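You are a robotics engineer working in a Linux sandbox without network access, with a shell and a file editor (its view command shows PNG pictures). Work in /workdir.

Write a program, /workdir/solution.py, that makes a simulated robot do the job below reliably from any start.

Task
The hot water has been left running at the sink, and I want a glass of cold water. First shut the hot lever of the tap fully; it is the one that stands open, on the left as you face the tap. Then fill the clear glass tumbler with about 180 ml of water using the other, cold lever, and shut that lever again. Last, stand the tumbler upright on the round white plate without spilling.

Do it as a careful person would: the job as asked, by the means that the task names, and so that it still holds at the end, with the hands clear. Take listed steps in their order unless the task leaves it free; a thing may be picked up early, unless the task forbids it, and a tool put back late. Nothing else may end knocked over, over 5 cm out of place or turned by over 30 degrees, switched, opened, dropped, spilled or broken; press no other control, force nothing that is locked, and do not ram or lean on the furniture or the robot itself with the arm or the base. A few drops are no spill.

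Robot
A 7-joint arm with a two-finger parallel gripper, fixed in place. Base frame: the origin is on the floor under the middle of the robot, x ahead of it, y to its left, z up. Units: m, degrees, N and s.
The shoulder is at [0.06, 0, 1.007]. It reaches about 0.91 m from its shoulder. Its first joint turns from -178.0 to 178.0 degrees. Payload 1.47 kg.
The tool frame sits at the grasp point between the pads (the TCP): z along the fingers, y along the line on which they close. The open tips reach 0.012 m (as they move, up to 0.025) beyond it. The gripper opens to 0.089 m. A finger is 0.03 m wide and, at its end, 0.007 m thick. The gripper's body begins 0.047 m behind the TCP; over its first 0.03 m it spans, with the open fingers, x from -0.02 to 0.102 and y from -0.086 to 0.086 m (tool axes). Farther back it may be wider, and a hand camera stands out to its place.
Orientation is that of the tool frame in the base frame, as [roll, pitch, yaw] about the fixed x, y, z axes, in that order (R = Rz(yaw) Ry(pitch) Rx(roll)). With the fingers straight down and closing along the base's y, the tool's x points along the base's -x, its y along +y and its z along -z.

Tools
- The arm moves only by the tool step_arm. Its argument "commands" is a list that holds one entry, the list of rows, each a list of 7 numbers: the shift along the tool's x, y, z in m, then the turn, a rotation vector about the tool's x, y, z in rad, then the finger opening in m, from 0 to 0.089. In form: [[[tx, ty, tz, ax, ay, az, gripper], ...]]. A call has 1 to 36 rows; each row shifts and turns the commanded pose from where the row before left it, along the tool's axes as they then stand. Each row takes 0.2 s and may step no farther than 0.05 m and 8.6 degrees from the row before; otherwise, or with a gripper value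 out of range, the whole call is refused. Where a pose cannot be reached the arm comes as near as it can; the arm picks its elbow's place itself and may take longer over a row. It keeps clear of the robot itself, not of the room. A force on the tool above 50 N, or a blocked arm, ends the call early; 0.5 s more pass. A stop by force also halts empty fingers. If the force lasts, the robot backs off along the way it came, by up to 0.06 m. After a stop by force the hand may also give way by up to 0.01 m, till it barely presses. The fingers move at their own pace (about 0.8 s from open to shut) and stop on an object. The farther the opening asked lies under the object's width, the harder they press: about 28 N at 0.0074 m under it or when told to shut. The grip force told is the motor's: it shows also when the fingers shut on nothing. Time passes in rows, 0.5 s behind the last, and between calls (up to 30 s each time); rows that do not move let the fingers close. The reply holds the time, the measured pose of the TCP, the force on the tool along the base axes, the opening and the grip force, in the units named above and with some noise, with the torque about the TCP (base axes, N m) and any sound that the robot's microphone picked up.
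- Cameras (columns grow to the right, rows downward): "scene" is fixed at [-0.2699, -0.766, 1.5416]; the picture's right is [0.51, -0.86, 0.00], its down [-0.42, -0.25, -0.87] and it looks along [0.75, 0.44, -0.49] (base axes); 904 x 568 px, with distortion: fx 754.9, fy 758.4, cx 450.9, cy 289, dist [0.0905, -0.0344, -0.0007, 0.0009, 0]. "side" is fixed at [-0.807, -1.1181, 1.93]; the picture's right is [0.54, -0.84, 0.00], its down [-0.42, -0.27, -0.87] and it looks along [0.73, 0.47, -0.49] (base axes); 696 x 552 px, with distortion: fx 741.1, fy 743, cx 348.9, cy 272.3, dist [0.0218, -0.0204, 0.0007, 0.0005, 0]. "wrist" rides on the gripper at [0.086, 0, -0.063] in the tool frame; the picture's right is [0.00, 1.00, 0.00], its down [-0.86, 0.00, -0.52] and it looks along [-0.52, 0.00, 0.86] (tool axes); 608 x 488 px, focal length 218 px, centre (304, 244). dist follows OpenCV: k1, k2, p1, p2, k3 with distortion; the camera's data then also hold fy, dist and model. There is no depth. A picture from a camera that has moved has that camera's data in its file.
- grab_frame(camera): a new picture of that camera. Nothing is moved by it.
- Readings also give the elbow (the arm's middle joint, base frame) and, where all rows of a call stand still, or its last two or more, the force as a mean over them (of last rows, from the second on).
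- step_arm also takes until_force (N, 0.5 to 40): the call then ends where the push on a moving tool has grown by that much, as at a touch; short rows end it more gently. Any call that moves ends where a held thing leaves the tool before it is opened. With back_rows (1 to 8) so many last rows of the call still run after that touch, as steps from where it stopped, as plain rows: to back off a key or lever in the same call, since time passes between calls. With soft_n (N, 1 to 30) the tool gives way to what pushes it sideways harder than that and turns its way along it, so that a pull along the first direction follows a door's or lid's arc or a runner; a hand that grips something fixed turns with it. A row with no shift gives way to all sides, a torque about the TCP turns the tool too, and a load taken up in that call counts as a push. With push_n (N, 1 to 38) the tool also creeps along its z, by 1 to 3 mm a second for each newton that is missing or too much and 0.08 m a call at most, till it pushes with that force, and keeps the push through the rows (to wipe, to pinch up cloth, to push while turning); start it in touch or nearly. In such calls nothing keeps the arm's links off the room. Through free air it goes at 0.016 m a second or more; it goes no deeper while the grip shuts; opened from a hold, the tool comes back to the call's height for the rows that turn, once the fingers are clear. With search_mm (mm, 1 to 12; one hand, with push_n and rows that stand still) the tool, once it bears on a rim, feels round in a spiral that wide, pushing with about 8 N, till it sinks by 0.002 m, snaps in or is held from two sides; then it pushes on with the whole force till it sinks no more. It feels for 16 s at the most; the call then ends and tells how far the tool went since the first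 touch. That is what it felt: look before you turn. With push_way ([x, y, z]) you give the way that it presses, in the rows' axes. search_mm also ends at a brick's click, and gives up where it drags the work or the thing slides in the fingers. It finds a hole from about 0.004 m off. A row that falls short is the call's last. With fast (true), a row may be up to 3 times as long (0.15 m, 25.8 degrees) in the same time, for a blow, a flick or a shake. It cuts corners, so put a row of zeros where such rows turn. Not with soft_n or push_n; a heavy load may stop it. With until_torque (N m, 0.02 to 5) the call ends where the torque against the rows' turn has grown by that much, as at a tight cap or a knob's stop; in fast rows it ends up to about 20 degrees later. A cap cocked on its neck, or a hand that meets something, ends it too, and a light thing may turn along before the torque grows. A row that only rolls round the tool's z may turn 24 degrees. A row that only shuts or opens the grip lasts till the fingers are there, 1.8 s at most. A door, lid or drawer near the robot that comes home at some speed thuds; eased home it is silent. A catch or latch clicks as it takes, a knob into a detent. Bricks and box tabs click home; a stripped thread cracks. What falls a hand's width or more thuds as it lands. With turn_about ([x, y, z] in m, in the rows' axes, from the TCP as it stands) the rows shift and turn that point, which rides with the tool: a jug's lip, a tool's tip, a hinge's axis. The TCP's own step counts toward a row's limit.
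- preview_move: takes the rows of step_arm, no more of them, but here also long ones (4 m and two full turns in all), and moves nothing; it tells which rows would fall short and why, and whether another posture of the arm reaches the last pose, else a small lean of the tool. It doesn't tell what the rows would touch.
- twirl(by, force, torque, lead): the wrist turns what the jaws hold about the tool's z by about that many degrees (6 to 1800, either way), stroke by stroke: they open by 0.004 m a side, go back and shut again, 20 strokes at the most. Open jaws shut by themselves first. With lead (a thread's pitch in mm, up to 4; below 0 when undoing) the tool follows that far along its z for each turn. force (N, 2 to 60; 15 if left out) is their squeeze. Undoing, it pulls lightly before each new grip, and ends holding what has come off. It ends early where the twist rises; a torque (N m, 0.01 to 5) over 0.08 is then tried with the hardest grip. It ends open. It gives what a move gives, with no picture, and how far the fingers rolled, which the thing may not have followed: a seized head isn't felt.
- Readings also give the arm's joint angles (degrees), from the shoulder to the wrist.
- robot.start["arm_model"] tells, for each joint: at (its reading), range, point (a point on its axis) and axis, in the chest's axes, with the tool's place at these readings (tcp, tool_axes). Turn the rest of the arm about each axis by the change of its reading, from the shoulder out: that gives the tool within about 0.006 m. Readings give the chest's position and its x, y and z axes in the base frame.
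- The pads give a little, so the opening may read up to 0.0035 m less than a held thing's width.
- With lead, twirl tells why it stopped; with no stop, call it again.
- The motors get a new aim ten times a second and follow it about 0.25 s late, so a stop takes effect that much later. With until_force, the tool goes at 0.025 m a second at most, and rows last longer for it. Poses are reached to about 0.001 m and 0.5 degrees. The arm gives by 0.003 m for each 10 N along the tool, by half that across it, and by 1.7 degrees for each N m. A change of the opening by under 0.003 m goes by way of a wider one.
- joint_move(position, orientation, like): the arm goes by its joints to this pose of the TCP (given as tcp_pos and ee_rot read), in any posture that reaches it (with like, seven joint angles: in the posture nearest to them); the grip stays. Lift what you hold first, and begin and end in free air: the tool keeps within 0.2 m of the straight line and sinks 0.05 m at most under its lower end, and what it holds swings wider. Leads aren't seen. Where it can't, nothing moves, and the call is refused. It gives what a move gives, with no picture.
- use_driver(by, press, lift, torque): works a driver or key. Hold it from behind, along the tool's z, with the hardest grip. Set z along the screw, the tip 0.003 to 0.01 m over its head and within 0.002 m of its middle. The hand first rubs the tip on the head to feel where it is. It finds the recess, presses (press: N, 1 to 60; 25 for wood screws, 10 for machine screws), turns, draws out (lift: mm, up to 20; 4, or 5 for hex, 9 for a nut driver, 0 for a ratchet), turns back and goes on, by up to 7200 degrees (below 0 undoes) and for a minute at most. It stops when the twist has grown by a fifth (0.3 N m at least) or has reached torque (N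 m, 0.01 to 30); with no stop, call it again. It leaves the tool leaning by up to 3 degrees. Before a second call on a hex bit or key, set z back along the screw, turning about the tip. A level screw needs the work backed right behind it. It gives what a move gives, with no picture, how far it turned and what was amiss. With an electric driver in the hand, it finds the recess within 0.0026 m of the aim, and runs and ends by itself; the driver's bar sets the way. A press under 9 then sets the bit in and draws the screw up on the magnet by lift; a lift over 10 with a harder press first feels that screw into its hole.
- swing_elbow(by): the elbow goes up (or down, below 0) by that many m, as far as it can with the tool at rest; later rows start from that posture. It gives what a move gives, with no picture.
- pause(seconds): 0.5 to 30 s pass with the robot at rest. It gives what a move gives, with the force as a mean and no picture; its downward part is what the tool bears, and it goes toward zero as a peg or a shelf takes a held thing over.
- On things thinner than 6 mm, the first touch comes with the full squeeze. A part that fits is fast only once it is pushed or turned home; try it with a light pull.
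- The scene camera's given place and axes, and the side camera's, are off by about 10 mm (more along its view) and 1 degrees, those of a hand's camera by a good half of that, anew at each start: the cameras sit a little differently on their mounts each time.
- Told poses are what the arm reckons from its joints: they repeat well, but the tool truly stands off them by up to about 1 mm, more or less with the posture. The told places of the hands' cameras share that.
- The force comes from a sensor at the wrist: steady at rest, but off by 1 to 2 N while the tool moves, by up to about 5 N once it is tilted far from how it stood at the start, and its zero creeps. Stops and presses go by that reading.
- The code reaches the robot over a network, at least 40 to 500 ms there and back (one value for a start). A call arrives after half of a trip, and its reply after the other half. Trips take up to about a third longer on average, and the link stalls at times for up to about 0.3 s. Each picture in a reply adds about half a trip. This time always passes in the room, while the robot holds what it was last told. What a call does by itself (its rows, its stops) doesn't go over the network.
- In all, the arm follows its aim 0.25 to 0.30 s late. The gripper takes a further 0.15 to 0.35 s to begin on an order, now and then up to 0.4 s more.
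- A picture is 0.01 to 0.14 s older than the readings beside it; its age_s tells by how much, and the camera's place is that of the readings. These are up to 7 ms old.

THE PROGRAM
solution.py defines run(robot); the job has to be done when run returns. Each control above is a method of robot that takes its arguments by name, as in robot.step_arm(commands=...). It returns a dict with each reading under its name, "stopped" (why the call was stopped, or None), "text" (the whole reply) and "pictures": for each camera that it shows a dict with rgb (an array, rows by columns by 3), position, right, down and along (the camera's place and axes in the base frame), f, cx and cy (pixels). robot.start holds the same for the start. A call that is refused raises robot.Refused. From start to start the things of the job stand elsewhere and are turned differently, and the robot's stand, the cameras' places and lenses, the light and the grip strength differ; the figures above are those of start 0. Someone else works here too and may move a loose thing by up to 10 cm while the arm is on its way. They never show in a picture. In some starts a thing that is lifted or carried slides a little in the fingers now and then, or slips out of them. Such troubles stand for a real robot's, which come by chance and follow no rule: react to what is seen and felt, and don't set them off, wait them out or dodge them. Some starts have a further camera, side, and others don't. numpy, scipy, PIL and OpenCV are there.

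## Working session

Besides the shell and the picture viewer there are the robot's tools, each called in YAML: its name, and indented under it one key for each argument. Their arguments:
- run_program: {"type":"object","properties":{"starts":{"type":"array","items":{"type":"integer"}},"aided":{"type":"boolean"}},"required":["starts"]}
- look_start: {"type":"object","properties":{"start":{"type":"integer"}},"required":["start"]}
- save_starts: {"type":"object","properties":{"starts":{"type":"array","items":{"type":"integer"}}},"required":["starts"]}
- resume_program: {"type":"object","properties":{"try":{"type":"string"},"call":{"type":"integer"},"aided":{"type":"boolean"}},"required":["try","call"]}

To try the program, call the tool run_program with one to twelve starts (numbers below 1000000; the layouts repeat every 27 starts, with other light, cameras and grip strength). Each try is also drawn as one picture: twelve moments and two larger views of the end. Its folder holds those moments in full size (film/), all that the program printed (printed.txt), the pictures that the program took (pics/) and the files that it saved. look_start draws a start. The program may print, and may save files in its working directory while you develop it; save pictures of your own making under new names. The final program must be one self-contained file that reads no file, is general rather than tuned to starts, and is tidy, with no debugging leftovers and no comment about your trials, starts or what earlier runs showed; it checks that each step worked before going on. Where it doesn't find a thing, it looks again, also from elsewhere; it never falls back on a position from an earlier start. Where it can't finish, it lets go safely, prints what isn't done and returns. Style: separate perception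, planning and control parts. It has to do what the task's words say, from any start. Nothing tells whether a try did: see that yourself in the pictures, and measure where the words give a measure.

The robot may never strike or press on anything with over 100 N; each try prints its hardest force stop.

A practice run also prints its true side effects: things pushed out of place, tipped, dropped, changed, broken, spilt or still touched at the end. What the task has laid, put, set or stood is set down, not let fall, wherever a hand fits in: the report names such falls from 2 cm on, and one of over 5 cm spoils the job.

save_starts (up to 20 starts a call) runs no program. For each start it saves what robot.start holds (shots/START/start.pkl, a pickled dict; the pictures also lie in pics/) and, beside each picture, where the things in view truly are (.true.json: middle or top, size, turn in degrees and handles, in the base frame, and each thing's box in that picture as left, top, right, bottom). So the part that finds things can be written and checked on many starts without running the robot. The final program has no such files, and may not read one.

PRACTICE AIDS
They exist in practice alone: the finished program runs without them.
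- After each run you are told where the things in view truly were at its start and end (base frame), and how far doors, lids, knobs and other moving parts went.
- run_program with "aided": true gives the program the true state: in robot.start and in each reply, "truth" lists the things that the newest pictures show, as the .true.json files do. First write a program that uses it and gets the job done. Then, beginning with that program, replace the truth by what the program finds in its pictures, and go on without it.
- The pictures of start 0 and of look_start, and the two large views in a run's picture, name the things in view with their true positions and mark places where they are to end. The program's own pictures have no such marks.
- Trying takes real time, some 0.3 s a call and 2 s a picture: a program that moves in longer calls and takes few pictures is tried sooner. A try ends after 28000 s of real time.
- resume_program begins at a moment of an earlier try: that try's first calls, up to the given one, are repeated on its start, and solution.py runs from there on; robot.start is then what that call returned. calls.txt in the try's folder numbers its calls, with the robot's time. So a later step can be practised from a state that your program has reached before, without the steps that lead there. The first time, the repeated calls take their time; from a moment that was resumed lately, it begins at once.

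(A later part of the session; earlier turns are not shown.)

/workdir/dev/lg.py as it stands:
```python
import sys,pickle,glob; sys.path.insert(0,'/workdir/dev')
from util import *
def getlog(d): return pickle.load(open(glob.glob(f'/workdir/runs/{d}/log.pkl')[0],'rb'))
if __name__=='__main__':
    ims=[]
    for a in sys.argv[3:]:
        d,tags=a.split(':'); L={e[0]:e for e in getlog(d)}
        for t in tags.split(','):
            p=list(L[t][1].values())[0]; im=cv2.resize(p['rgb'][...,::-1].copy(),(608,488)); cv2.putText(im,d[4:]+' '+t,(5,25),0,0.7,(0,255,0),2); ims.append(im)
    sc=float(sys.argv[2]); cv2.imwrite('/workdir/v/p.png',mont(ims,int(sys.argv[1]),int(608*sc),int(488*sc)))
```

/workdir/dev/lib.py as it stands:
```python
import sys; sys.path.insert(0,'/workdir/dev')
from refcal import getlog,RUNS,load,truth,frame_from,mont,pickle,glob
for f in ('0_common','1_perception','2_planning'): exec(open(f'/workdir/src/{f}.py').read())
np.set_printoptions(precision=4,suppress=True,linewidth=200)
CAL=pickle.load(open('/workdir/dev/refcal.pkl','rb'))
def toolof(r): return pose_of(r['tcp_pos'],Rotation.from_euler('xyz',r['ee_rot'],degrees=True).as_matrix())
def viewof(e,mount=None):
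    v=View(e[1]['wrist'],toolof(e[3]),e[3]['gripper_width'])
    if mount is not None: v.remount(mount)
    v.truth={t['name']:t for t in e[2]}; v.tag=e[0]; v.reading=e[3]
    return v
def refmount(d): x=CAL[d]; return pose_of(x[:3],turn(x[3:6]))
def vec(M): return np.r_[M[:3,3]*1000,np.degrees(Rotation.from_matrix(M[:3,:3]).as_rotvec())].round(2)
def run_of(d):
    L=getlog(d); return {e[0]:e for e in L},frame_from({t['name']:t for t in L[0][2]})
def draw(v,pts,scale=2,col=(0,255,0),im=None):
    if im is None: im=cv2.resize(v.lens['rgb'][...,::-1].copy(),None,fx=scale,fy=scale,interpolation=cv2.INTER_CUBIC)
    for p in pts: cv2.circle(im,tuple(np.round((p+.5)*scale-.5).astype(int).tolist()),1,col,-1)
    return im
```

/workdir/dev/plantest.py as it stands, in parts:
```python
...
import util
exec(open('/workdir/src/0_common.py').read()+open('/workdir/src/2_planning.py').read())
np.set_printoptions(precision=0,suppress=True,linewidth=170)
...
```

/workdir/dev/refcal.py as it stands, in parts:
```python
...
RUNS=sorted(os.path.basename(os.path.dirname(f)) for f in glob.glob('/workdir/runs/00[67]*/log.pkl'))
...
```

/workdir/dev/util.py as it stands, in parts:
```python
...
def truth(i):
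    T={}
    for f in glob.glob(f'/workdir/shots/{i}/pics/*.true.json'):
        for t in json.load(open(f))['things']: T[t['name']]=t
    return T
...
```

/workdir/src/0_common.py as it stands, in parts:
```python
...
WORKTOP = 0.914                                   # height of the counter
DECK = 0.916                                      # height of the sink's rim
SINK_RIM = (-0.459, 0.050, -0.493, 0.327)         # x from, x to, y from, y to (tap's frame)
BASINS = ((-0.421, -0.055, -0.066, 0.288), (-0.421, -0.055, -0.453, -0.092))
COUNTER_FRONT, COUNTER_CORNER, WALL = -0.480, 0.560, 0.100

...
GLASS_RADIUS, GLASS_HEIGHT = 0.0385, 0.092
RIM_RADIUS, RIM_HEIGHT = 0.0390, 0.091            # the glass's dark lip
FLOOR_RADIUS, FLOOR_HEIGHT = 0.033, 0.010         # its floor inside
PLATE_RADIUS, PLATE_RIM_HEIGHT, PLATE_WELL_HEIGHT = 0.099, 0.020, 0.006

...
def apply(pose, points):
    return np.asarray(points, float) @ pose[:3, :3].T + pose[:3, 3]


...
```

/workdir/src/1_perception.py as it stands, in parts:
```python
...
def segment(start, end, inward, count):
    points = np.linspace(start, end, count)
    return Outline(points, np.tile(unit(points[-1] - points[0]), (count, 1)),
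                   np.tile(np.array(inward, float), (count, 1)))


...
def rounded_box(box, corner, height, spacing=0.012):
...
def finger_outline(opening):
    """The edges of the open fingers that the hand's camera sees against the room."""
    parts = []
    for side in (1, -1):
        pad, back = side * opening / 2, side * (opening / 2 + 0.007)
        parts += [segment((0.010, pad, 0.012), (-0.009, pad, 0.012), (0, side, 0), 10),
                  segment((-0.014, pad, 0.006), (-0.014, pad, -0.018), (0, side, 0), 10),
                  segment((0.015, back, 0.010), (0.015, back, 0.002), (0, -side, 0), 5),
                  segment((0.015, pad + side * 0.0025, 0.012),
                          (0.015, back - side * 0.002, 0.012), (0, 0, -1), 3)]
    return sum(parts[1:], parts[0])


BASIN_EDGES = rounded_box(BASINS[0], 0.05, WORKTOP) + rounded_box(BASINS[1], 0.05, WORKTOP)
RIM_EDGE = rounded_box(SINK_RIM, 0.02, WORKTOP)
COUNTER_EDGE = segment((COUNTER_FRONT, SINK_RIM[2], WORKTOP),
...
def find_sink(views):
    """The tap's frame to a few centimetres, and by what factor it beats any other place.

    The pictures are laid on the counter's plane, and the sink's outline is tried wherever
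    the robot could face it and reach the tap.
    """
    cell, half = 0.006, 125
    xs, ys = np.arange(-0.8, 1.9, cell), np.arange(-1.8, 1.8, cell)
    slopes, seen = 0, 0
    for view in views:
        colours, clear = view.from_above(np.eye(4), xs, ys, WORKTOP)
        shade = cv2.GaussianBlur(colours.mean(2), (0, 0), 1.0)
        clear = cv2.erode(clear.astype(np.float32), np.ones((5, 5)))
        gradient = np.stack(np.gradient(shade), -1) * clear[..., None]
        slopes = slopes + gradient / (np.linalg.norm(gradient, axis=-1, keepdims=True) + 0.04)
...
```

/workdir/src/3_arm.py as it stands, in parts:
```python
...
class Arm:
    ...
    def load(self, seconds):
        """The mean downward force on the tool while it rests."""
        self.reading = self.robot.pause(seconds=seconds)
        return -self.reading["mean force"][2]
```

```bash
cd /workdir; python3 dev/lg.py 4 0.8 007_start0:pick_far,pick_near,pick_in,pick_up,fill0,fill1,fill2,fill3,park_over,park_open,pick2_up,plate_over; cat runs/007_start0/printed.txt | cut -c1-260 | head -80; cat dev/t_glass.py dev/mkcal.py
```

```text
jump 3.8 err [0.0005 0.2236] F [0.1, 0.1, -0.7] T [-0.04, -0.02, -0.01] w 0.0888 0.1 q [-46 -54  -3 130  -3  64   0] None [ 0. -8.] [ 12. -65. -21. 126. -46.  84.  36.] 0.35
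A 5.3 err [0.0004 0.2537] F [-0.17, 0.13, -0.8] T [-0.05, -0.04, 0.0] w 0.0888 0.1 q [-46 -54  -3 129  -3  64   0] None [('hot ', 60.0), ('tumb', [0.481, -0.141, 0.96])]
jump 8.4 err [0.0004 0.292 ] F [-0.4, -0.4, -1.2] T [-0.09, -0.1, 0.08] w 0.0888 0.0 q [-63 -35  19 145 -42  12  58] None [0. 8.] [-62. -35.  19. 145. -43.  12.  59.] 0.2
B 9.8 err [0.0004 0.2195] F [-0.36, -0.27, -1.03] T [-0.08, -0.07, 0.06] w 0.0888 0.1 q [-62 -35  19 145 -42  12  58] None [('hot ', 60.0), ('tumb', [0.481, -0.141, 0.96]), ('cold', 0.0)]
jump 13.5 err [0.0006 0.1313] F [0.1, 0.1, -1.6] T [-0.13, -0.09, 0.0] w 0.0888 0.0 q [-50 -43  -6 152  -4  16  -1] None [20 42] [-50. -43.  -6. 152.  -3.  16.  -2.] 1.86
hot_front 14.9 err [0.0004 0.1313] F [-0.04, -0.24, -1.12] T [-0.05, -0.08, 0.04] w 0.0888 0.1 q [-50 -43  -6 152  -4  16  -1] None [('hot ', 60.0), ('tumb', [0.481, -0.141, 0.96]), ('cold', 0.0)]
hot_wide 19.4 err [0.0004 0.249 ] F [-0.21, -0.35, -1.38] T [-0.12, -0.11, 0.04] w 0.04 0.0 q [-44  -1 -11 144  -3 -34   8] None [('hot ', 60.0), ('tumb', [0.481, -0.141, 0.96]), ('cold', 0.0)]
hot_near 23.6 err [0.0004 0.2549] F [-0.11, -0.45, -1.63] T [-0.13, -0.11, 0.05] w 0.04 0.0 q [-53  20 -13 126 -19 -38  21] None [('hot ', 60.0), ('tumb', [0.481, -0.141, 0.96]), ('cold', 0.0)]
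gripped 29.2 err [0.0011 0.3254] F [1.0, 0.41, -1.22] T [-0.12, -0.09, -0.04] w 0.0133 28.0 q [-54  29 -11 114 -19 -36  23] None
stroke 34.2 err [0. 0.] F [1.0, 1.1, 0.5] T [0.07, -0.41, -0.01] w 0.0133 27.7 q [-42  32 -18  85 -13  17  18] stopped in row 19: the force on the tool changed by as much as was asked; the commanded pose now lies on the row's line, as far along as the tool got
hot_done 39.0 err [0.0024 1.0193] F [-0.07, 0.09, -0.7] T [-0.05, -0.01, -0.01] w 0.04 0.0 q [-37  24 -22  93 -18  19  21] None [('hot ', 0.0), ('tumb', [0.481, -0.141, 0.96]), ('cold', 0.0)]
hot_donewide 43.1 err [0.0036 1.0193] F [-0.08, -0.06, -0.81] T [-0.07, -0.02, 0.01] w 0.04 0.1 q [-24   9 -26 100 -29  30  32] None [('hot ', 0.0), ('tumb', [0.481, -0.141, 0.96]), ('cold', 0.0)]
out 46.7 err [0.0032 1.161 ] F [-0.3, 0.0, -1.3] T [-0.11, -0.1, 0.04] w 0.04 0.1 q [-28 -47 -27 149 -46  24  30] None
jump 50.9 err [2.000e-04 2.808e-01] F [-0.2, -0.2, -1.9] T [-0.09, -0.18, 0.05] w 0.04 0.0 q [-82  -1 -21 107  58  61 -90] None [20 34] [-86.  -1. -16. 107.  58.  61. -90.] 1.52
cold_front 52.4 err [1.000e-04 2.466e-01] F [-0.33, -0.37, -1.68] T [-0.07, -0.16, 0.05] w 0.04 0.1 q [-82  -1 -21 107  58  61 -90] None [('hot ', 0.0), ('tumb', [0.481, -0.141, 0.96]), ('cold', 0.0)]
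cold_wide 57.4 err [0.0004 0.1264] F [-0.05, -0.55, -1.74] T [-0.01, -0.19, 0.08] w 0.04 0.0 q [-84  48 -14  42  65  77 -72] None [('hot ', 0.0), ('tumb', [0.481, -0.141, 0.96]), ('cold', 0.0)]
cold_near 61.6 err [0.0005 0.1264] F [0.01, -0.44, -1.79] T [-0.03, -0.18, 0.05] w 0.04 0.0 q [-74  44 -12  57  66  62 -77] None [('hot ', 0.0), ('tumb', [0.481, -0.141, 0.96]), ('cold', 0.0)]
gripped 67.3 err [0.0008 0.1336] F [-0.07, -0.32, -1.28] T [0.02, -0.08, 0.02] w 0.0129 28.4 q [-72  52 -11  49  66  60 -74] None
stroke 69.8 err [0.0044 1.062 ] F [4.6, -10.5, -1.1] T [0.03, -0.7, 0.29] w 0.0129 28.3 q [ -80   40    2   78   97   51 -119] None [-0.027  -0.0717  1.0262]
cold_done 75.0 err [0.0003 0.2492] F [-0.05, -1.1, -2.03] T [-0.08, -0.26, 0.16] w 0.0403 0.1 q [ -84   32    1   88   96   55 -121] None [('hot ', 0.0), ('tumb', [0.481, -0.141, 0.96]), ('cold', 24.3)]
cold_donewide 79.0 err [0.0005 0.1027] F [-0.14, -1.02, -2.03] T [-0.06, -0.22, 0.15] w 0.0403 0.1 q [ -91   29   -4   88   91   66 -116] None [('hot ', 0.0), ('tumb', [0.481, -0.141, 0.96]), ('cold', 24.3)]
out 82.2 err [0.0006 0.2236] F [-0.2, -0.3, -1.8] T [-0.07, -0.17, 0.05] w 0.0403 0.1 q [-90  -1 -13 106  58  61 -89] None
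jump 86.8 err [0.0023 0.3469] F [0.9, -1.3, -1.3] T [0.19, -0.08, 0.23] w 0.0403 0.0 q [ -68  -10    5  132   66   91 -126] None [86.  7.] [ -69.  -10.    6.  132.   66.   91. -126.] 1.28
pick_far 90.7 err [0.0006 0.2315] F [0.63, -1.45, -1.71] T [0.24, -0.14, 0.23] w 0.0888 0.0 q [ -67  -10    5  132   66   91 -126] None [('hot ', 0.0), ('tumb', [0.481, -0.141, 0.96])]
pick_near 94.6 err [0.0005 0.3219] F [0.57, -1.47, -1.57] T [0.21, -0.13, 0.22] w 0.0888 0.1 q [ -64   -3    6  138   69   83 -135] None [('hot ', 0.0), ('tumb', [0.481, -0.141, 0.96])]
pick_in 100.1 err [0.0007 0.3005] F [0.44, -1.53, -1.53] T [0.22, -0.12, 0.24] w 0.0888 0.1 q [ -59   -4   11  139   76   76 -133] None [('hot ', 0.0), ('tumb', [0.481, -0.141, 0.96])]
tare 103.7 err [0.0007 0.3005] F [0.39, -1.62, -1.44] T [0.23, -0.14, 0.21] w 0.0888 0.1 q [ -59   -4   11  139   76   76 -133] None
pick_up 108.8 err [0.0003 0.108 ] F [0.58, -1.55, -4.06] T [0.19, -0.09, 0.22] w 0.0784 28.0 q [ -59   -8   10  138   75   78 -128] None [('hot ', 0.0), ('tumb', [0.481, -0.141, 0.994])]
weigh 112.4 err [0.0003 0.1618] F [0.5, -1.54, -4.01] T [0.2, -0.09, 0.23] w 0.0784 27.8 q [ -59   -8   10  138   75   78 -128] None
fill0 121.0 err [1.000e-04 2.998e-01] F [-0.25, -1.09, -4.27] T [-0.05, -0.15, 0.16] w 0.0784 27.6 q [ -76   -2   -8  136  107   45 -133] None [('hot ', 0.0), ('tumb', [0.234, -0.517, 0.963]), ('cold', 24.3)]
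w0 126.6 err [2.000e-04 2.998e-01] F [-0.36, -1.12, -4.41] T [-0.1, -0.22, 0.18] w 0.0784 28.5 q [ -76   -2   -8  136  107   45 -133] None
fill1 135.5 err [0.0003 0.2998] F [-0.12, -1.03, -5.09] T [-0.08, -0.19, 0.14] w 0.0784 28.1 q [ -75   -2   -8  136  107   44 -133] None [('hot ', 0.0), ('tumb', [0.235, -0.517, 0.963]), ('cold', 24.3)]
ML 69.35999999999997
fill2 144.7 err [0.0004 0.2998] F [-0.19, -0.93, -5.65] T [-0.1, -0.21, 0.15] w 0.0784 28.1 q [ -74   -2   -9  136  107   44 -133] None [('hot ', 0.0), ('tumb', [0.235, -0.517, 0.963]), ('cold', 24.3)]
ML 126.48000000000002
fill3 153.9 err [0.0003 0.2998] F [-0.15, -0.76, -6.23] T [-0.12, -0.22, 0.12] w 0.0784 28.3 q [ -74   -2  -10  136  107   44 -133] None [('hot ', 0.0), ('tumb', [0.235, -0.517, 0.963]), ('cold', 24.3)]
ML 185.64000000000004
park_over 165.4 err [0.0009 0.1385] F [0.51, -1.35, -6.1] T [0.18, -0.17, 0.24] w 0.0784 28.4 q [ -50  -19    7  148   87   64 -125] None [('hot ', 0.0), ('tumb', [0.481, -0.141, 0.994])]
down 172.0 err [0. 0.] F [0.3, -1.4, -5.3] T [0.15, -0.2, 0.2] w 0.0784 27.4 q [ -50  -14    6  150   90   63 -132] stopped in row 10: the force on the tool changed by as much as was asked; the commanded pose now lies on the row's line, as far along as the too
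park_open 175.4 err [0.0004 0.    ] F [0.41, -1.43, -2.06] T [0.2, -0.21, 0.22] w 0.0888 0.0 q [ -50  -14    6  150   90   63 -132] None [('hot ', 0.0), ('tumb', [0.481, -0.141, 0.96])]
park_near 180.0 err [0.0002 0.1   ] F [0.67, -1.33, -1.88] T [0.2, -0.18, 0.23] w 0.0888 0.1 q [ -55  -17   -1  152   80   70 -132] None [('hot ', 0.0), ('tumb', [0.481, -0.141, 0.96])]
park_far 183.9 err [0.0004 0.1   ] F [0.36, -1.42, -2.15] T [0.2, -0.22, 0.22] w 0.0888 0.1 q [ -56  -27   -4  148   73   76 -119] None [('hot ', 0.0), ('tumb', [0.481, -0.141, 0.96])]
jump 188.1 err [0.0016 0.2392] F [-0.2, -0.5, -1.8] T [-0.07, -0.17, 0.06] w 0.0888 0.0 q [-98  -1  -5 107  59  61 -90] None [20 34] [-105.   -1.    3.  107.   58.   61.  -90.] 2.13
shut_front 189.6 err [0.0015 0.2392] F [-0.12, -0.61, -1.64] T [-0.04, -0.15, 0.08] w 0.0888 0.2 q [-98  -1  -5 107  59  61 -90] None [('hot ', 0.0), ('tumb', [0.481, -0.141, 0.96]), ('cold', 24.3)]
shut_wide 195.0 err [3.000e-04 3.352e-01] F [-0.27, -1.07, -2.47] T [-0.1, -0.32, 0.19] w 0.0396 0.1 q [ -99   30    7   86   85   62 -114] None [('hot ', 0.0), ('tumb', [0.481, -0.141, 0.96]), ('cold', 24.3)]
shut_near 199.0 err [0.001  0.3352] F [-0.11, -1.03, -2.17] T [-0.08, -0.26, 0.16] w 0.0396 0.1 q [ -91   34   10   86   91   52 -119] None [('hot ', 0.0), ('tumb', [0.481, -0.141, 0.96]), ('cold', 24.3)]
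gripped 204.7 err [0.0007 0.2363] F [-0.36, -1.52, -2.09] T [-0.03, -0.24, 0.05] w 0.0129 27.5 q [ -86   41   11   77   91   47 -117] None
stroke 207.6 err [0. 0.] F [-2.7, 4.2, -0.9] T [-0.18, -0.25, 0.13] w 0.0129 27.7 q [-75  52  -4  48  59  57 -72] stopped in row 10: the force on the tool changed by as much as was asked; the commanded pose now lies on the row's line, as far along as the tool 
shut_done 213.0 err [0.0009 0.561 ] F [0.0, -0.45, -1.68] T [-0.02, -0.18, 0.07] w 0.0403 0.0 q [-78  44  -4  56  59  60 -74] None [('hot ', 0.0), ('tumb', [0.481, -0.141, 0.96]), ('cold', -0.0)]
shut_donewide 217.8 err [0.0012 0.561 ] F [-0.08, -0.62, -1.79] T [0.0, -0.18, 0.09] w 0.0403 0.0 q [-88  48  -5  40  57  75 -68] None [('hot ', 0.0), ('tumb', [0.481, -0.141, 0.96]), ('cold', -0.0)]
out 221.7 err [0.0009 0.3695] F [-0.1, -0.1, -1.5] T [-0.09, -0.16, 0.02] w 0.0403 0.1 q [-91  -1 -12 107  58  61 -90] None
jump 226.5 err [0.0017 0.2958] F [0.4, -1.5, -2.0] T [0.25, -0.18, 0.19] w 0.0403 0.0 q [ -64  -10    1  133   66   90 -126] None [86. 67.] [ -70.  -10.    7.  132.   66.   91. -126.] 0.5
pick2_far 230.3 err [0.0007 0.2561] F [0.52, -1.55, -1.69] T [0.21, -0.14, 0.21] w 0.0888 0.0 q [ -64  -10    1  132   66   90 -126] None [('hot ', 0.0), ('tumb', [0.481, -0.141, 0.96])]
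pick2_near 234.1 err [0.0006 0.1693] F [0.47, -1.45, -1.6] T [0.21, -0.12, 0.22] w 0.0888 0.0 q [ -61   -3    3  137   69   83 -135] None [('hot ', 0.0), ('tumb', [0.481, -0.141, 0.96])]
pick2_in 239.7 err [0.0008 0.1693] F [0.49, -1.36, -1.53] T [0.18, -0.1, 0.2] w 0.0888 0.1 q [ -55   -4    8  139   76   76 -133] None [('hot ', 0.0), ('tumb', [0.481, -0.141, 0.96])]
tare 243.3 err [0.0008 0.1693] F [0.58, -1.34, -1.51] T [0.2, -0.12, 0.21] w 0.0888 0.0 q [ -55   -4    8  139   76   76 -133] None
pick2_up 248.2 err [0.0004 0.1968] F [0.37, -1.28, -5.92] T [0.22, -0.14, 0.21] w 0.0777 27.8 q [ -62   -8   13  137   76   79 -128] None [('hot ', 0.0), ('tumb', [0.481, -0.141, 0.995])]
weigh 251.8 err [0.0004 0.1968] F [0.39, -1.34, -5.97] T [0.24, -0.15, 0.19] w 0.0777 27.8 q [ -62   -8   13  137   76   79 -128] None
plate_over 259.6 err [0.0004 0.3135] F [0.34, -0.97, -6.2] T [0.16, -0.21, 0.15] w 0.0777 28.1 q [ -43   41   14   74   74   46 -104] None [('hot ', 0.0), ('tumb', [0.776, -0.303, 1.002])]
down 266.5 err [0. 0.] F [0.6, -1.8, -3.7] T [0.21, -0.23, 0.17] w 0.0777 28.3 q [ -43   44   15   75   76   45 -109] stopped in row 11: the force on the tool changed by as much as was asked; the commanded pose now lies on the row's line, as far along as the t
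plate_open 269.9 err [1.000e-04 1.059e-01] F [0.24, -1.4, -1.91] T [0.18, -0.21, 0.19] w 0.0888 0.0 q [ -43   44   15   75   76   45 -109] None [('hot ', 0.0), ('tumb', [0.776, -0.304, 0.966])]
plate_near 274.6 err [0.0005 0.    ] F [0.23, -1.16, -2.06] T [0.17, -0.24, 0.16] w 0.0888 0.2 q [ -50   37   15   85   78   50 -114] None [('hot ', 0.0), ('tumb', [0.776, -0.304, 0.966])]
plate_far 278.4 err [0.0003 0.    ] F [0.55, -1.25, -2.04] T [0.17, -0.23, 0.19] w 0.0888 0.1 q [ -51   30   13   85   74   54 -106] None [('hot ', 0.0), ('tumb', [0.776, -0.304, 0.966])]
end 280.5 err [0.0003 0.0349] F [0.57, -1.19, -2.04] T [0.17, -0.22, 0.18] w 0.0888 0.1 q [ -51   30   13   85   74   54 -106] None [('hot ', 0.0), ('tumb', [0.776, -0.304, 0.966])]
from lib import *
import time
FIT=pickle.load(open('fit.pkl','rb'))
for d in RUNS:
    D,M=run_of(d); F,m=FIT[d]; room=Room(F); o=[]; t0=time.time()
    for t in ('A','pick_far','pick_near','pick2_far','pick2_near'):
        if t not in D: continue
        v=viewof(D[t],m); g=np.r_[v.truth['tumbler']['centre'][:2],WORKTOP]
        f,s=find_glass(v,room,None if t=='A' else g+[.03,.05,0]); a=level_ahead(v.tool); o.append(f'{t} {1000*(f-g)@a:5.1f} {1000*(f-g)@np.cross(UP,a):5.1f} s{s:.2f}')
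    print(d,' | '.join(o),round(time.time()-t0,1)); o=[]
    p=np.r_[[t for t in D['start'][2] if t['name']=='plate'][0]['top'][:2],WORKTOP]
    for t in ('A','B','pick2_far','pick2_up','plate_over','plate_far'):
        if t not in D: continue
        v=viewof(D[t],m); f,s=find_plate(v,room,None if t=='A' else p+[.03,.05,0]); o.append(f'{t} {1000*np.linalg.norm(f-p):5.1f} s{s:.2f}')
    print('      plate',' | '.join(o))
from lib import *
out={}
for d in RUNS:
    D,M=run_of(d)
    V=[viewof(D[k]) for k in ('start','A','B','hot_front')]
    F,sc=find_sink(V[:3]); F,m,sup=fit_sink(V,F,np.eye(4),(12,8,5,3,2)); out[d]=(F,m)
    print(d,'tap err',vec(np.linalg.inv(M)@F)[[0,1,5]],'mount-ref',vec(m)-vec(refmount(d)),round(sup,2))
pickle.dump(out,open('fit.pkl','wb'))
```

View /workdir/v/p.png

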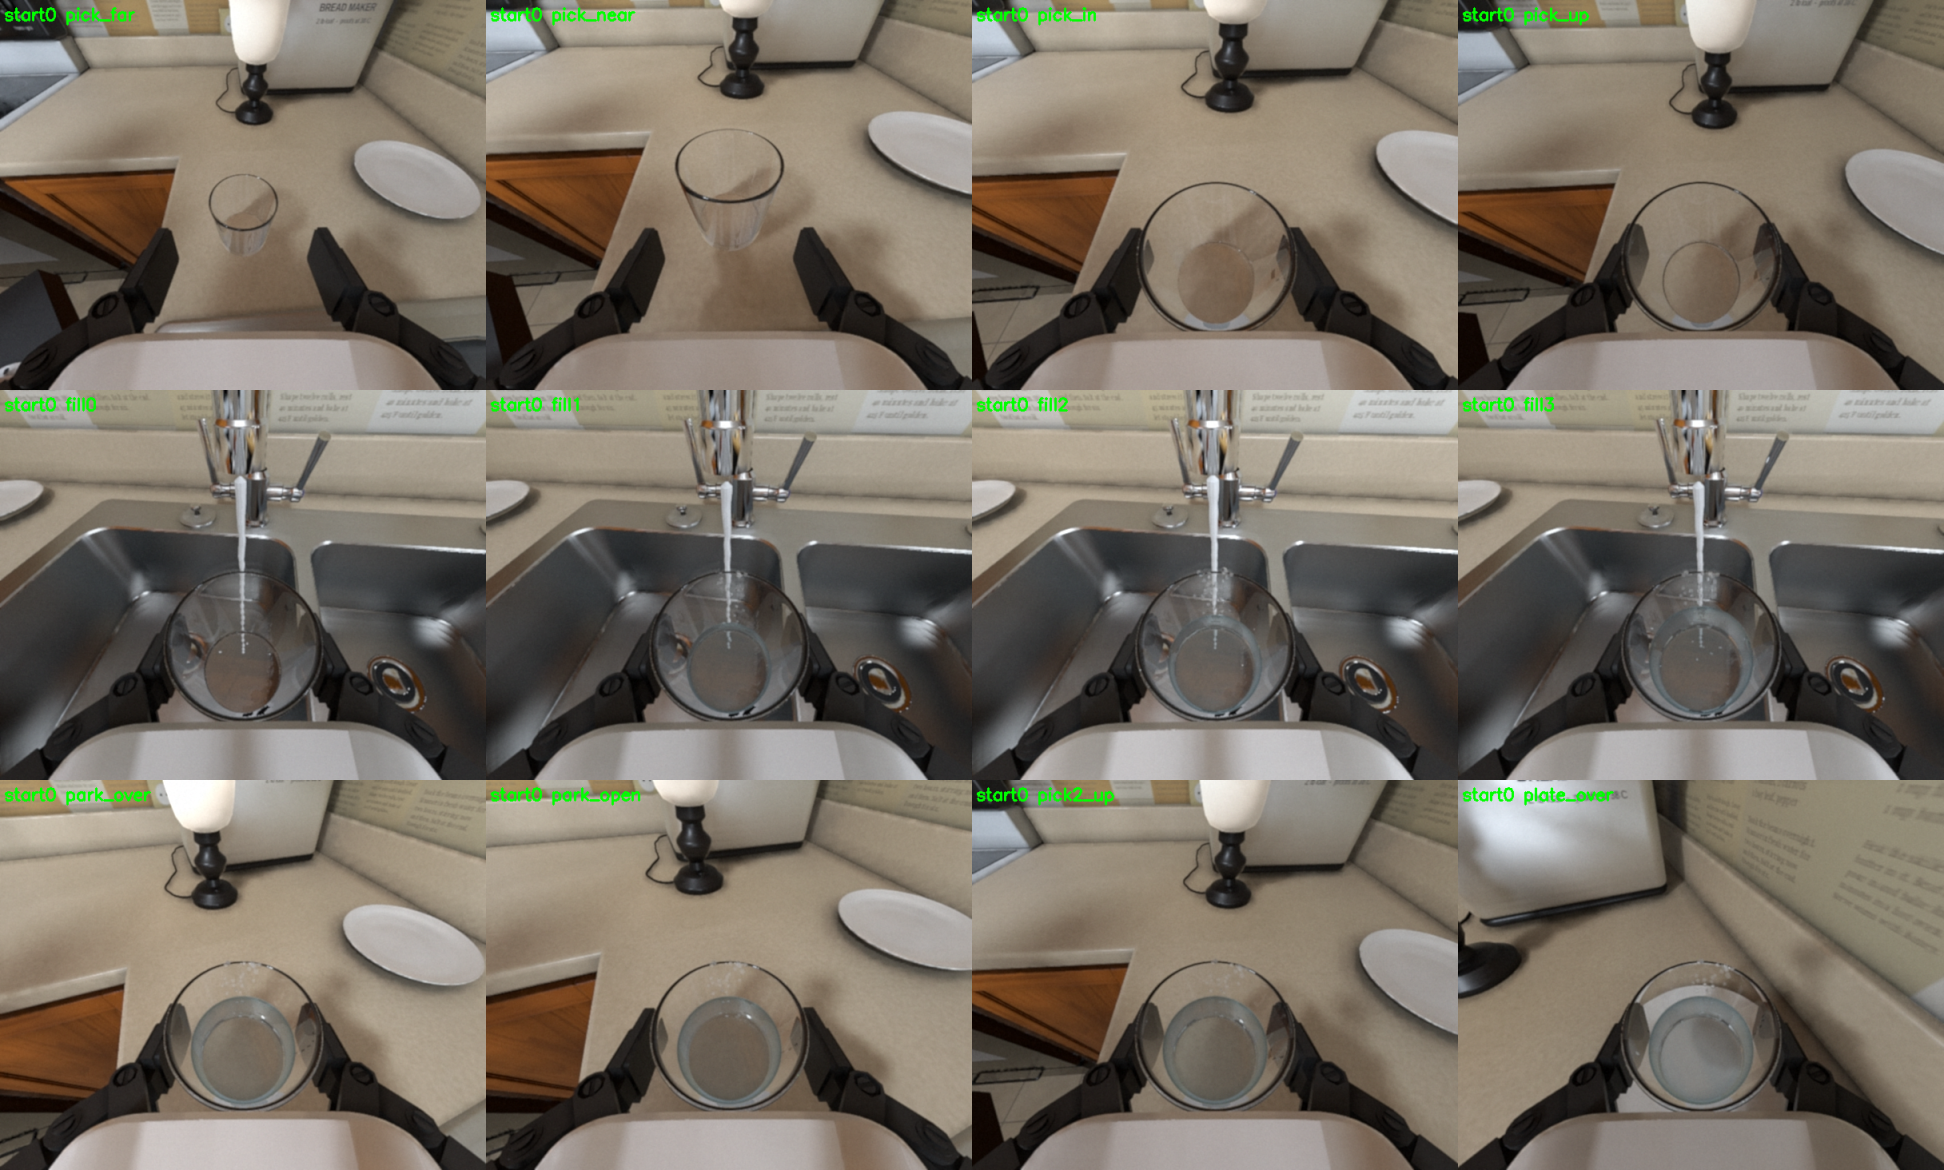

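```bash
cd /workdir; python3 - <<'E'
import re
p='src/0_common.py'; s=open(p).read()
s=s.replace("SINK_RIM = (-0.459, 0.050, -0.493, 0.327) ","SINK_RIM = (-0.458, 0.049, -0.492, 0.328) ")
s=s.replace("BASINS = ((-0.421, -0.055, -0.066, 0.288), (-0.421, -0.055, -0.453, -0.092))","BASINS = ((-0.420, -0.052, -0.066, 0.288), (-0.420, -0.052, -0.452, -0.091))")
s=s.replace("-0.480, 0.560, 0.100","-0.480, 0.585, 0.100")
s=s.replace("RIM_RADIUS, RIM_HEIGHT = 0.0390, 0.091 ","RIM_RADIUS, RIM_HEIGHT = 0.0391, 0.0913")
s=s.replace("= 0.099, 0.020, 0.006","= 0.100, 0.020, 0.006")
open(p,'w').write(s)
p='src/1_perception.py'; s=open(p).read()
s=s.replace("""        parts += [segment((0.010, pad, 0.012), (-0.009, pad, 0.012), (0, side, 0), 10),""","""        edge = pad + side * 0.0009
        parts += [segment((0.010, edge, 0.012), (-0.009, edge, 0.012), (0, side, 0), 10),""")
s=s.replace("side * (opening / 2 + 0.007)","side * (opening / 2 + 0.0075)")
s=s.replace("""segment((0.015, pad + side * 0.0025, 0.012),
                          (0.015, back - side * 0.002, 0.012), (0, 0, -1), 3)]""","""segment((0.015, pad + side * 0.0025, 0.0106),
                          (0.015, back - side * 0.0025, 0.0106), (0, 0, -1), 3)]""")
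s=s.replace("RIM_EDGE = rounded_box(SINK_RIM, 0.02, WORKTOP)","RIM_EDGE = rounded_box(SINK_RIM, 0.02, (WORKTOP + DECK) / 2)")
open(p,'w').write(s)
E
cd dev; time python3 mkcal.py; cat refcal.py | head -40; python3 -c "
from lib import *
B=pickle.load(open('best.pkl','rb')); F=pickle.load(open('fit.pkl','rb'))
print(type(B), B.keys() if hasattr(B,'keys') else len(B))
for d in RUNS: print(d, vec(F[d][1]), B[d] if not isinstance(B[d],np.ndarray) or B[d].shape!=(4,4) else vec(F[d][1])-vec(B[d]))
"
```

```text
import sys,os; sys.path.insert(0,'/workdir/dev')
from lg import *
from ba import *
RUNS=sorted(os.path.basename(os.path.dirname(f)) for f in glob.glob('/workdir/runs/00[67]*/log.pkl'))
if __name__=='__main__':
    out={}
    for d in RUNS:
        L=getlog(d); D={e[0]:e for e in L}
        tags=['A','B','hot_front','hot_wide','hot_near','hot_donewide','cold_front','cold_wide','cold_near','cold_donewide','pick_far','pick_near','plate_far','plate_near','shut_wide']
        cs=[D[t][1]['wrist'] for t in tags if t in D]
        print(d,end=' '); out[d]=calib(cs)[:6]
    pickle.dump(out,open('/workdir/dev/refcal.pkl','wb'))
<class 'dict'> dict_keys(['006_start16', '006_start3', '007_start0', '007_start11', '007_start13', '007_start2', '007_start20', '007_start22', '007_start24', '007_start5', '007_start7', '007_start9'])
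006_start16 [-2.12 -2.76 16.26  0.11 -0.18 -0.44] [ 0.96 -0.45  0.38  0.02 -0.01 -0.07]
006_start3 [-5.43  1.41 -4.55 -0.37 -0.15 -0.17] [ 0.77 -1.33  1.23 -0.1  -0.1  -0.02]
007_start0 [-0.7   3.56 -7.   -0.13  0.17  0.41] [ 0.06  1.51  0.04  0.22 -0.05  0.04]
007_start11 [ 6.15 -0.53 -0.09  0.02  0.43 -0.06] [-0.09  0.59  0.83  0.11  0.08  0.09]
007_start13 [-1.71 -2.03 -6.18  0.03 -0.66 -0.04] [-0.58 -0.43  0.86 -0.1  -0.02 -0.01]
007_start2 [ 1.72 -5.9  -1.71 -0.25 -0.37  0.02] [ 0.33  0.1   0.44  0.13 -0.05 -0.02]
007_start20 [ 2.08  6.57  8.45 -0.15 -0.    0.11] [-0.25  1.07  1.27  0.07  0.22  0.05]
007_start22 [ 4.04  1.53  9.01 -0.56  0.27  0.06] [0.76 0.56 0.85 0.   0.16 0.15]
007_start24 [-4.51 -1.32  3.78  0.28 -0.2   0.05] [ 0.28 -0.81  1.46  0.02 -0.09 -0.18]
007_start5 [-0.72  8.4  -4.04  0.34  0.53 -0.01] [ 0.24 -0.57  0.94  0.    0.02  0.02]
007_start7 [-2.55 -2.7   7.31 -0.16 -0.13  0.18] [-0.62 -1.04  0.63 -0.08 -0.02 -0.04]
007_start9 [ 0.36 -2.48  0.67 -0.13  0.58  0.15] [-1.53 -0.11  0.41 -0.08  0.21  0.06]Traceback (most recent call last):
  File "/workdir/dev/mkcal.py", line 6, in <module>
    F,sc=find_sink(V[:3]); F,m,sup=fit_sink(V,F,np.eye(4),(12,8,5,3,2)); out[d]=(F,m)
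         ~~~~~~~~~^^^^^^^
  File "<string>", line 211, in find_sink
IndexError: index 251 is out of bounds for axis 1 with size 251

real	0m0.798s
user	0m0.875s
sys	0m0.118s
```

```bash
cd /workdir; sed -i 's/cell, half = 0.006, 125/cell, half = 0.006, 128/' src/1_perception.py; cd dev; time python3 mkcal.py; python3 -c "
from lib import *
B=pickle.load(open('best.pkl','rb')); F=pickle.load(open('fit.pkl','rb'))
for d in RUNS: print(d, vec(F[d][1]), vec(F[d][1])-vec(B[d]))
"
```

```text
006_start16 tap err [ 0.35 -0.55 -0.05] mount-ref [-0.61 -0.8   0.32 -0.06  0.08 -0.05] 0.9
006_start3 tap err [-0.64  0.63 -0.03] mount-ref [ 1.54  0.72  1.05 -0.07 -0.12  0.09] 0.9
007_start0 tap err [ 0.4   0.61 -0.01] mount-ref [ 0.32 -1.33 -0.17  0.13  0.08  0.06] 0.91
007_start11 tap err [ 0.21 -1.03 -0.09] mount-ref [-0.53  0.52  0.5  -0.01  0.08  0.04] 0.92
007_start13 tap err [-1.71  0.04 -0.06] mount-ref [ 0.6  -1.25  2.01  0.   -0.02  0.01] 0.88
007_start2 tap err [ 1.16  0.4  -0.07] mount-ref [-0.88 -0.98  0.11  0.08  0.01  0.2 ] 0.91
007_start20 tap err [-0.49 -2.5  -0.06] mount-ref [-0.72  4.24  0.56  0.02 -0.01 -0.07] 0.88
007_start22 tap err [-1.25 -3.89 -0.3 ] mount-ref [-2.34 -0.99 -0.44 -0.1   0.13  0.01] 0.88
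007_start24 tap err [-1.48 -0.43 -0.17] mount-ref [ 0.38 -1.06 -0.25 -0.21  0.01  0.09] 0.93
007_start5 tap err [0.95 1.08 0.06] mount-ref [-0.03  0.1  -0.49 -0.15  0.02 -0.07] 0.93
007_start7 tap err [-0.11  0.41  0.03] mount-ref [-0.2  -3.27  2.24 -0.03 -0.07  0.17] 0.9
007_start9 tap err [-2.17 -1.68 -0.14] mount-ref [ 0.35 -1.99 -0.47 -0.15  0.16  0.1 ] 0.92
006_start16 [-2.   -2.21 15.39  0.1  -0.18 -0.32] [ 1.08  0.1  -0.49  0.01 -0.01  0.05]
006_start3 [-5.37  2.01 -5.53 -0.36 -0.17 -0.13] [ 0.83 -0.73  0.25 -0.09 -0.12  0.02]
007_start0 [-0.76  3.25 -7.72 -0.2   0.2   0.47] [ 0.    1.2  -0.68  0.15 -0.02  0.1 ]
007_start11 [ 6.2  -0.13 -0.86  0.02  0.43 -0.05] [-0.04  0.99  0.06  0.11  0.08  0.1 ]
007_start13 [-1.74 -2.54 -6.63 -0.02 -0.65  0.  ] [-0.61 -0.94  0.41 -0.15 -0.01  0.03]
007_start2 [ 1.86 -5.38 -2.46 -0.25 -0.38  0.09] [ 0.47  0.62 -0.31  0.13 -0.06  0.05]
007_start20 [ 2.32  6.92  7.45 -0.16 -0.05  0.22] [-0.01  1.42  0.27  0.06  0.17  0.16]
007_start22 [ 4.16  2.14  8.01 -0.58  0.29  0.16] [ 0.88  1.17 -0.15 -0.02  0.18  0.25]
007_start24 [-4.68 -1.28  2.29  0.03 -0.03  0.34] [ 0.11 -0.77 -0.03 -0.23  0.08  0.11]
007_start5 [-0.72  8.88 -5.08  0.34  0.52 -0.05] [ 0.24 -0.09 -0.1   0.    0.01 -0.02]
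007_start7 [-2.5  -2.18  6.31 -0.09 -0.13  0.21] [-0.57 -0.52 -0.37 -0.01 -0.02 -0.01]
007_start9 [ 0.36 -2.68  0.02 -0.17  0.6   0.18] [-1.53 -0.31 -0.24 -0.12  0.23  0.09]
real	0m18.557s
user	0m22.169s
sys	0m0.427s
```

```bash
cd /workdir/dev; python3 - <<'E'
s=open('t_glass.py').read()
s=s.replace("v=viewof(D[t],m); g=np.r_[v.truth['tumbler']['centre'][:2],WORKTOP]","v=viewof(D[t],m)\n        if 'tumbler' not in v.truth or abs(v.truth['tumbler']['centre'][2]-.96)>.01: continue\n        g=np.r_[v.truth['tumbler']['centre'][:2],WORKTOP]")
s=s.replace("('A','pick_far','pick_near','pick2_far','pick2_near')","('A','pick_far','pick_near','pick_in','park_near','park_far','pick2_far','pick2_near')")
s=s.replace("{t} {1000*(f-g)@a","{t[-4:]} {1000*(f-g)@a")
open('t_glass.py','w').write(s)
E
python3 t_glass.py
```

```text
006_start16 A   0.6   0.2 s1.00 | _far  -0.4  -1.7 s1.00 | near   0.5  -2.3 s0.92 | k_in  -0.4  -2.1 s0.42 | near  -0.2  -2.1 s0.64 | _far  -0.8  -1.8 s0.96 | _far  -0.6  -1.9 s0.99 | near  -0.3  -2.0 s0.68 1.9
      plate A   0.7 s1.00 | B   0.7 s0.58 | pick2_far   2.8 s1.00 | pick2_up   3.0 s1.00 | plate_over 170.6 s0.28 | plate_far   2.4 s0.53
006_start3 A  -1.0   0.1 s1.00 | _far   0.3   0.8 s1.00 | near   0.9   0.6 s0.88 | k_in   0.5   0.9 s0.44 | near   0.9   0.4 s0.87 | _far   0.8   0.3 s1.00 | _far   1.2   0.0 s1.00 | near   1.4  -0.2 s0.81 1.8
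      plate A   1.6 s1.00 | B   1.5 s0.67 | pick2_far   1.5 s0.54 | pick2_up   1.6 s0.31 | plate_over 155.9 s0.23 | plate_far   1.2 s0.67
007_start0 A   0.7   0.2 s1.00 | _far  -1.7  -0.3 s0.99 | near  -1.2  -0.1 s0.74 | k_in  -1.4  -0.1 s0.40 | near  -0.5  -0.4 s0.86 | _far  -1.0  -0.3 s0.99 | _far  -1.0  -0.2 s0.97 | near  -1.0  -0.4 s0.75 1.9
      plate A   1.3 s1.00 | B   1.7 s1.00 | pick2_far   1.1 s0.74 | pick2_up   0.2 s0.52 | plate_over 177.8 s0.22 | plate_far   0.8 s0.63
007_start11 A  -0.5  -1.0 s1.00 | _far  -1.3   0.4 s0.99 | near  -0.7  -0.0 s0.85 | k_in  -1.0   0.8 s0.46 | near  -1.1  -0.6 s0.78 | _far  -1.4  -0.4 s0.97 | _far  -1.9  -0.5 s0.94 | near  -1.4  -0.5 s0.82 1.9
      plate A   1.8 s1.00 | B   1.5 s0.63 | pick2_far   2.5 s0.78 | pick2_up   2.2 s0.37 | plate_over   1.6 s0.24 | plate_far   1.0 s0.54
007_start13 A  -1.1   0.2 s1.00 | _far   1.2   1.8 s0.99 | near   1.5   1.3 s0.88 | k_in   1.9   1.3 s0.56 | near   1.4   1.5 s0.77 | _far   1.0   1.4 s1.00 | _far   0.9   1.6 s1.00 | near   1.3   1.3 s0.81 1.7
      plate A   2.9 s1.00 | B   0.9 s0.72 | pick2_far   2.5 s0.72 | pick2_up   2.0 s0.42 | plate_over   2.3 s0.23 | plate_far   1.8 s0.64
007_start2 A   1.0   0.0 s1.00 | _far  -0.6  -0.9 s1.00 | near  -0.1  -1.0 s0.90 | k_in  -0.9  -0.4 s0.50 1.1
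      plate A   1.3 s1.00 | B   2.1 s0.70
007_start20 A   0.4  -2.4 s1.00 | _far  -2.3  -0.7 s0.87 | near  -2.4  -0.2 s0.75 | k_in  -1.8   0.2 s0.39 | near  -2.7  -1.1 s0.71 | _far  -2.9  -1.2 s0.88 | _far  -3.0  -0.7 s0.82 | near  -3.0  -0.5 s0.80 1.6
      plate A   3.7 s1.00 | B   2.4 s0.90 | pick2_far   4.5 s0.31 | pick2_up 192.4 s0.05 | plate_over   3.2 s0.25 | plate_far   2.1 s0.70
007_start22 A   0.9  -2.4 s1.00 | _far  -2.6  -2.2 s1.00 | near  -2.5  -2.3 s0.78 | k_in  -2.7  -1.9 s0.44 | near  -2.5  -2.5 s0.67 | _far  -2.8  -2.8 s0.88 | _far  -2.8  -2.8 s0.92 | near  -2.7  -2.7 s0.60 1.8
      plate A   3.9 s1.00 | B   3.2 s0.66 | pick2_far   5.0 s1.00 | pick2_up   4.7 s1.00 | plate_over 179.5 s0.26 | plate_far   4.3 s0.73
007_start24 A -28.3 236.7 s0.78 | _far   0.1  -0.6 s0.99 | near   0.7  -0.9 s0.90 | k_in   0.5  -0.9 s0.62 | near   0.1  -0.5 s0.81 | _far  -0.7  -0.5 s0.96 | _far  -0.6  -0.6 s0.94 | near   0.1  -0.7 s0.82 1.7
      plate A   3.0 s0.46 | B   1.0 s0.62 | pick2_far   1.2 s1.00 | pick2_up   1.5 s0.48 | plate_over 148.4 s0.28 | plate_far   0.5 s0.68
007_start5 A  -0.2   0.3 s1.00 | _far   0.1  -0.7 s1.00 | near   0.7  -0.8 s0.94 | k_in   0.3  -0.7 s0.42 1.2
      plate A   0.2 s1.00 | B   1.2 s0.41 | pick2_far   6.1 s1.00 | pick2_up   5.2 s1.00 | plate_over 163.0 s0.21 | plate_far   1.1 s0.67
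007_start7 A   0.8   0.5 s1.00 | _far   0.5   2.2 s1.00 | near   1.4   1.7 s0.75 | k_in   0.4   1.2 s0.62 | near   5.7  98.4 s0.25 | _far  25.7 143.7 s0.25 | _far  11.4 144.7 s0.35 | near 180.0  25.7 s0.48 1.8
      plate A   2.1 s1.00 | B   0.4 s1.00 | pick2_far   2.0 s0.93 | pick2_up   1.6 s0.46 | plate_over 172.4 s0.17 | plate_far   2.2 s0.73
007_start9 A  -1.0  -0.6 s1.00 | _far   0.1   1.2 s1.00 | near   0.3   1.0 s0.74 | k_in   0.2   1.3 s0.61 | near   0.4   0.8 s0.68 | _far   0.1   1.0 s1.00 | _far   0.0   0.8 s1.00 | near   0.2   0.9 s0.65 1.7
      plate A   3.4 s1.00 | B   1.0 s0.79 | pick2_far   0.4 s1.00 | pick2_up   0.6 s0.63 | plate_over 189.5 s0.22 | plate_far   1.3 s0.66
```

```bash
cd /workdir; python3 dev/lg.py 3 1.0 007_start24:A 007_start20:A 007_start22:A 007_start7:fill6,park_over,park_near; python3 - <<'E'
import sys; sys.path.insert(0,'/workdir/dev')
from lib import *
for d in ('007_start24','007_start7'):
    D,M=run_of(d)
    for k,e in D.items():
        t=[t for t in e[2] if t['name']=='tumbler']
        if t and k in('start','A','B','pick_far','fill6','park_over','park_near'): print(d,k,apply(np.linalg.inv(M),t[0]['centre']),{a:b for a,b in t[0].items() if a not in('name',)})
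E
```

```text
007_start24 start [-0.3472  0.4306  0.96  ] {'centre': [0.622, 0.0, 0.96], 'size': [0.08, 0.078, 0.092], 'yaw': -45.0, 'tilt': 0, 'foot_top_z': [0.914, 1.006]}
007_start24 A [-0.3472  0.4306  0.96  ] {'centre': [0.622, 0.0, 0.96], 'size': [0.08, 0.078, 0.092], 'yaw': -45.0, 'tilt': 0, 'foot_top_z': [0.914, 1.006]}
007_start24 B [-0.3472  0.4306  0.96  ] {'centre': [0.622, 0.0, 0.96], 'size': [0.08, 0.078, 0.092], 'yaw': -45.0, 'tilt': 0, 'foot_top_z': [0.914, 1.006]}
007_start24 pick_far [-0.3472  0.4306  0.96  ] {'centre': [0.622, 0.0, 0.96], 'size': [0.08, 0.078, 0.092], 'yaw': -45.0, 'tilt': 0, 'foot_top_z': [0.914, 1.006]}
007_start24 park_over [-0.3472  0.4306  0.994 ] {'centre': [0.622, 0.0, 0.994], 'size': [0.08, 0.078, 0.092], 'yaw': -45.0, 'tilt': 0, 'foot_top_z': [0.948, 1.04]}
007_start24 park_near [-0.3479  0.4313  0.96  ] {'centre': [0.622, 0.001, 0.96], 'size': [0.08, 0.078, 0.092], 'yaw': -45.0, 'tilt': 0, 'foot_top_z': [0.914, 1.006]}
007_start7 start [-0.3472  0.4306  0.96  ] {'centre': [0.481, -0.071, 0.96], 'size': [0.08, 0.078, 0.092], 'yaw': -45.0, 'tilt': 0, 'foot_top_z': [0.914, 1.006]}
007_start7 A [-0.3472  0.4306  0.96  ] {'centre': [0.481, -0.071, 0.96], 'size': [0.08, 0.078, 0.092], 'yaw': -45.0, 'tilt': 0, 'foot_top_z': [0.914, 1.006]}
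007_start7 B [-0.3472  0.4306  0.96  ] {'centre': [0.481, -0.071, 0.96], 'size': [0.08, 0.078, 0.092], 'yaw': -45.0, 'tilt': 0, 'foot_top_z': [0.914, 1.006]}
007_start7 pick_far [-0.3472  0.4306  0.96  ] {'centre': [0.481, -0.071, 0.96], 'size': [0.08, 0.078, 0.092], 'yaw': -45.0, 'tilt': 0, 'foot_top_z': [0.914, 1.006]}
007_start7 fill6 [-0.2468 -0.0106  0.927 ] {'centre': [0.24, -0.454, 0.927], 'size': [0.08, 0.078, 0.092], 'yaw': -112.0, 'tilt': 3, 'foot_top_z': [0.878, 0.976]}
007_start7 park_over [-0.3507  0.4016  0.967 ] {'centre': [0.458, -0.089, 0.967], 'size': [0.08, 0.078, 0.092], 'yaw': -47.0, 'tilt': 56, 'foot_top_z': [0.903, 1.031]}
007_start7 park_near [-0.3514  0.3995  0.952 ] {'centre': [0.456, -0.09, 0.952], 'size': [0.08, 0.078, 0.092], 'yaw': -53.0, 'tilt': 87, 'foot_top_z': [0.903, 1.0]}
```

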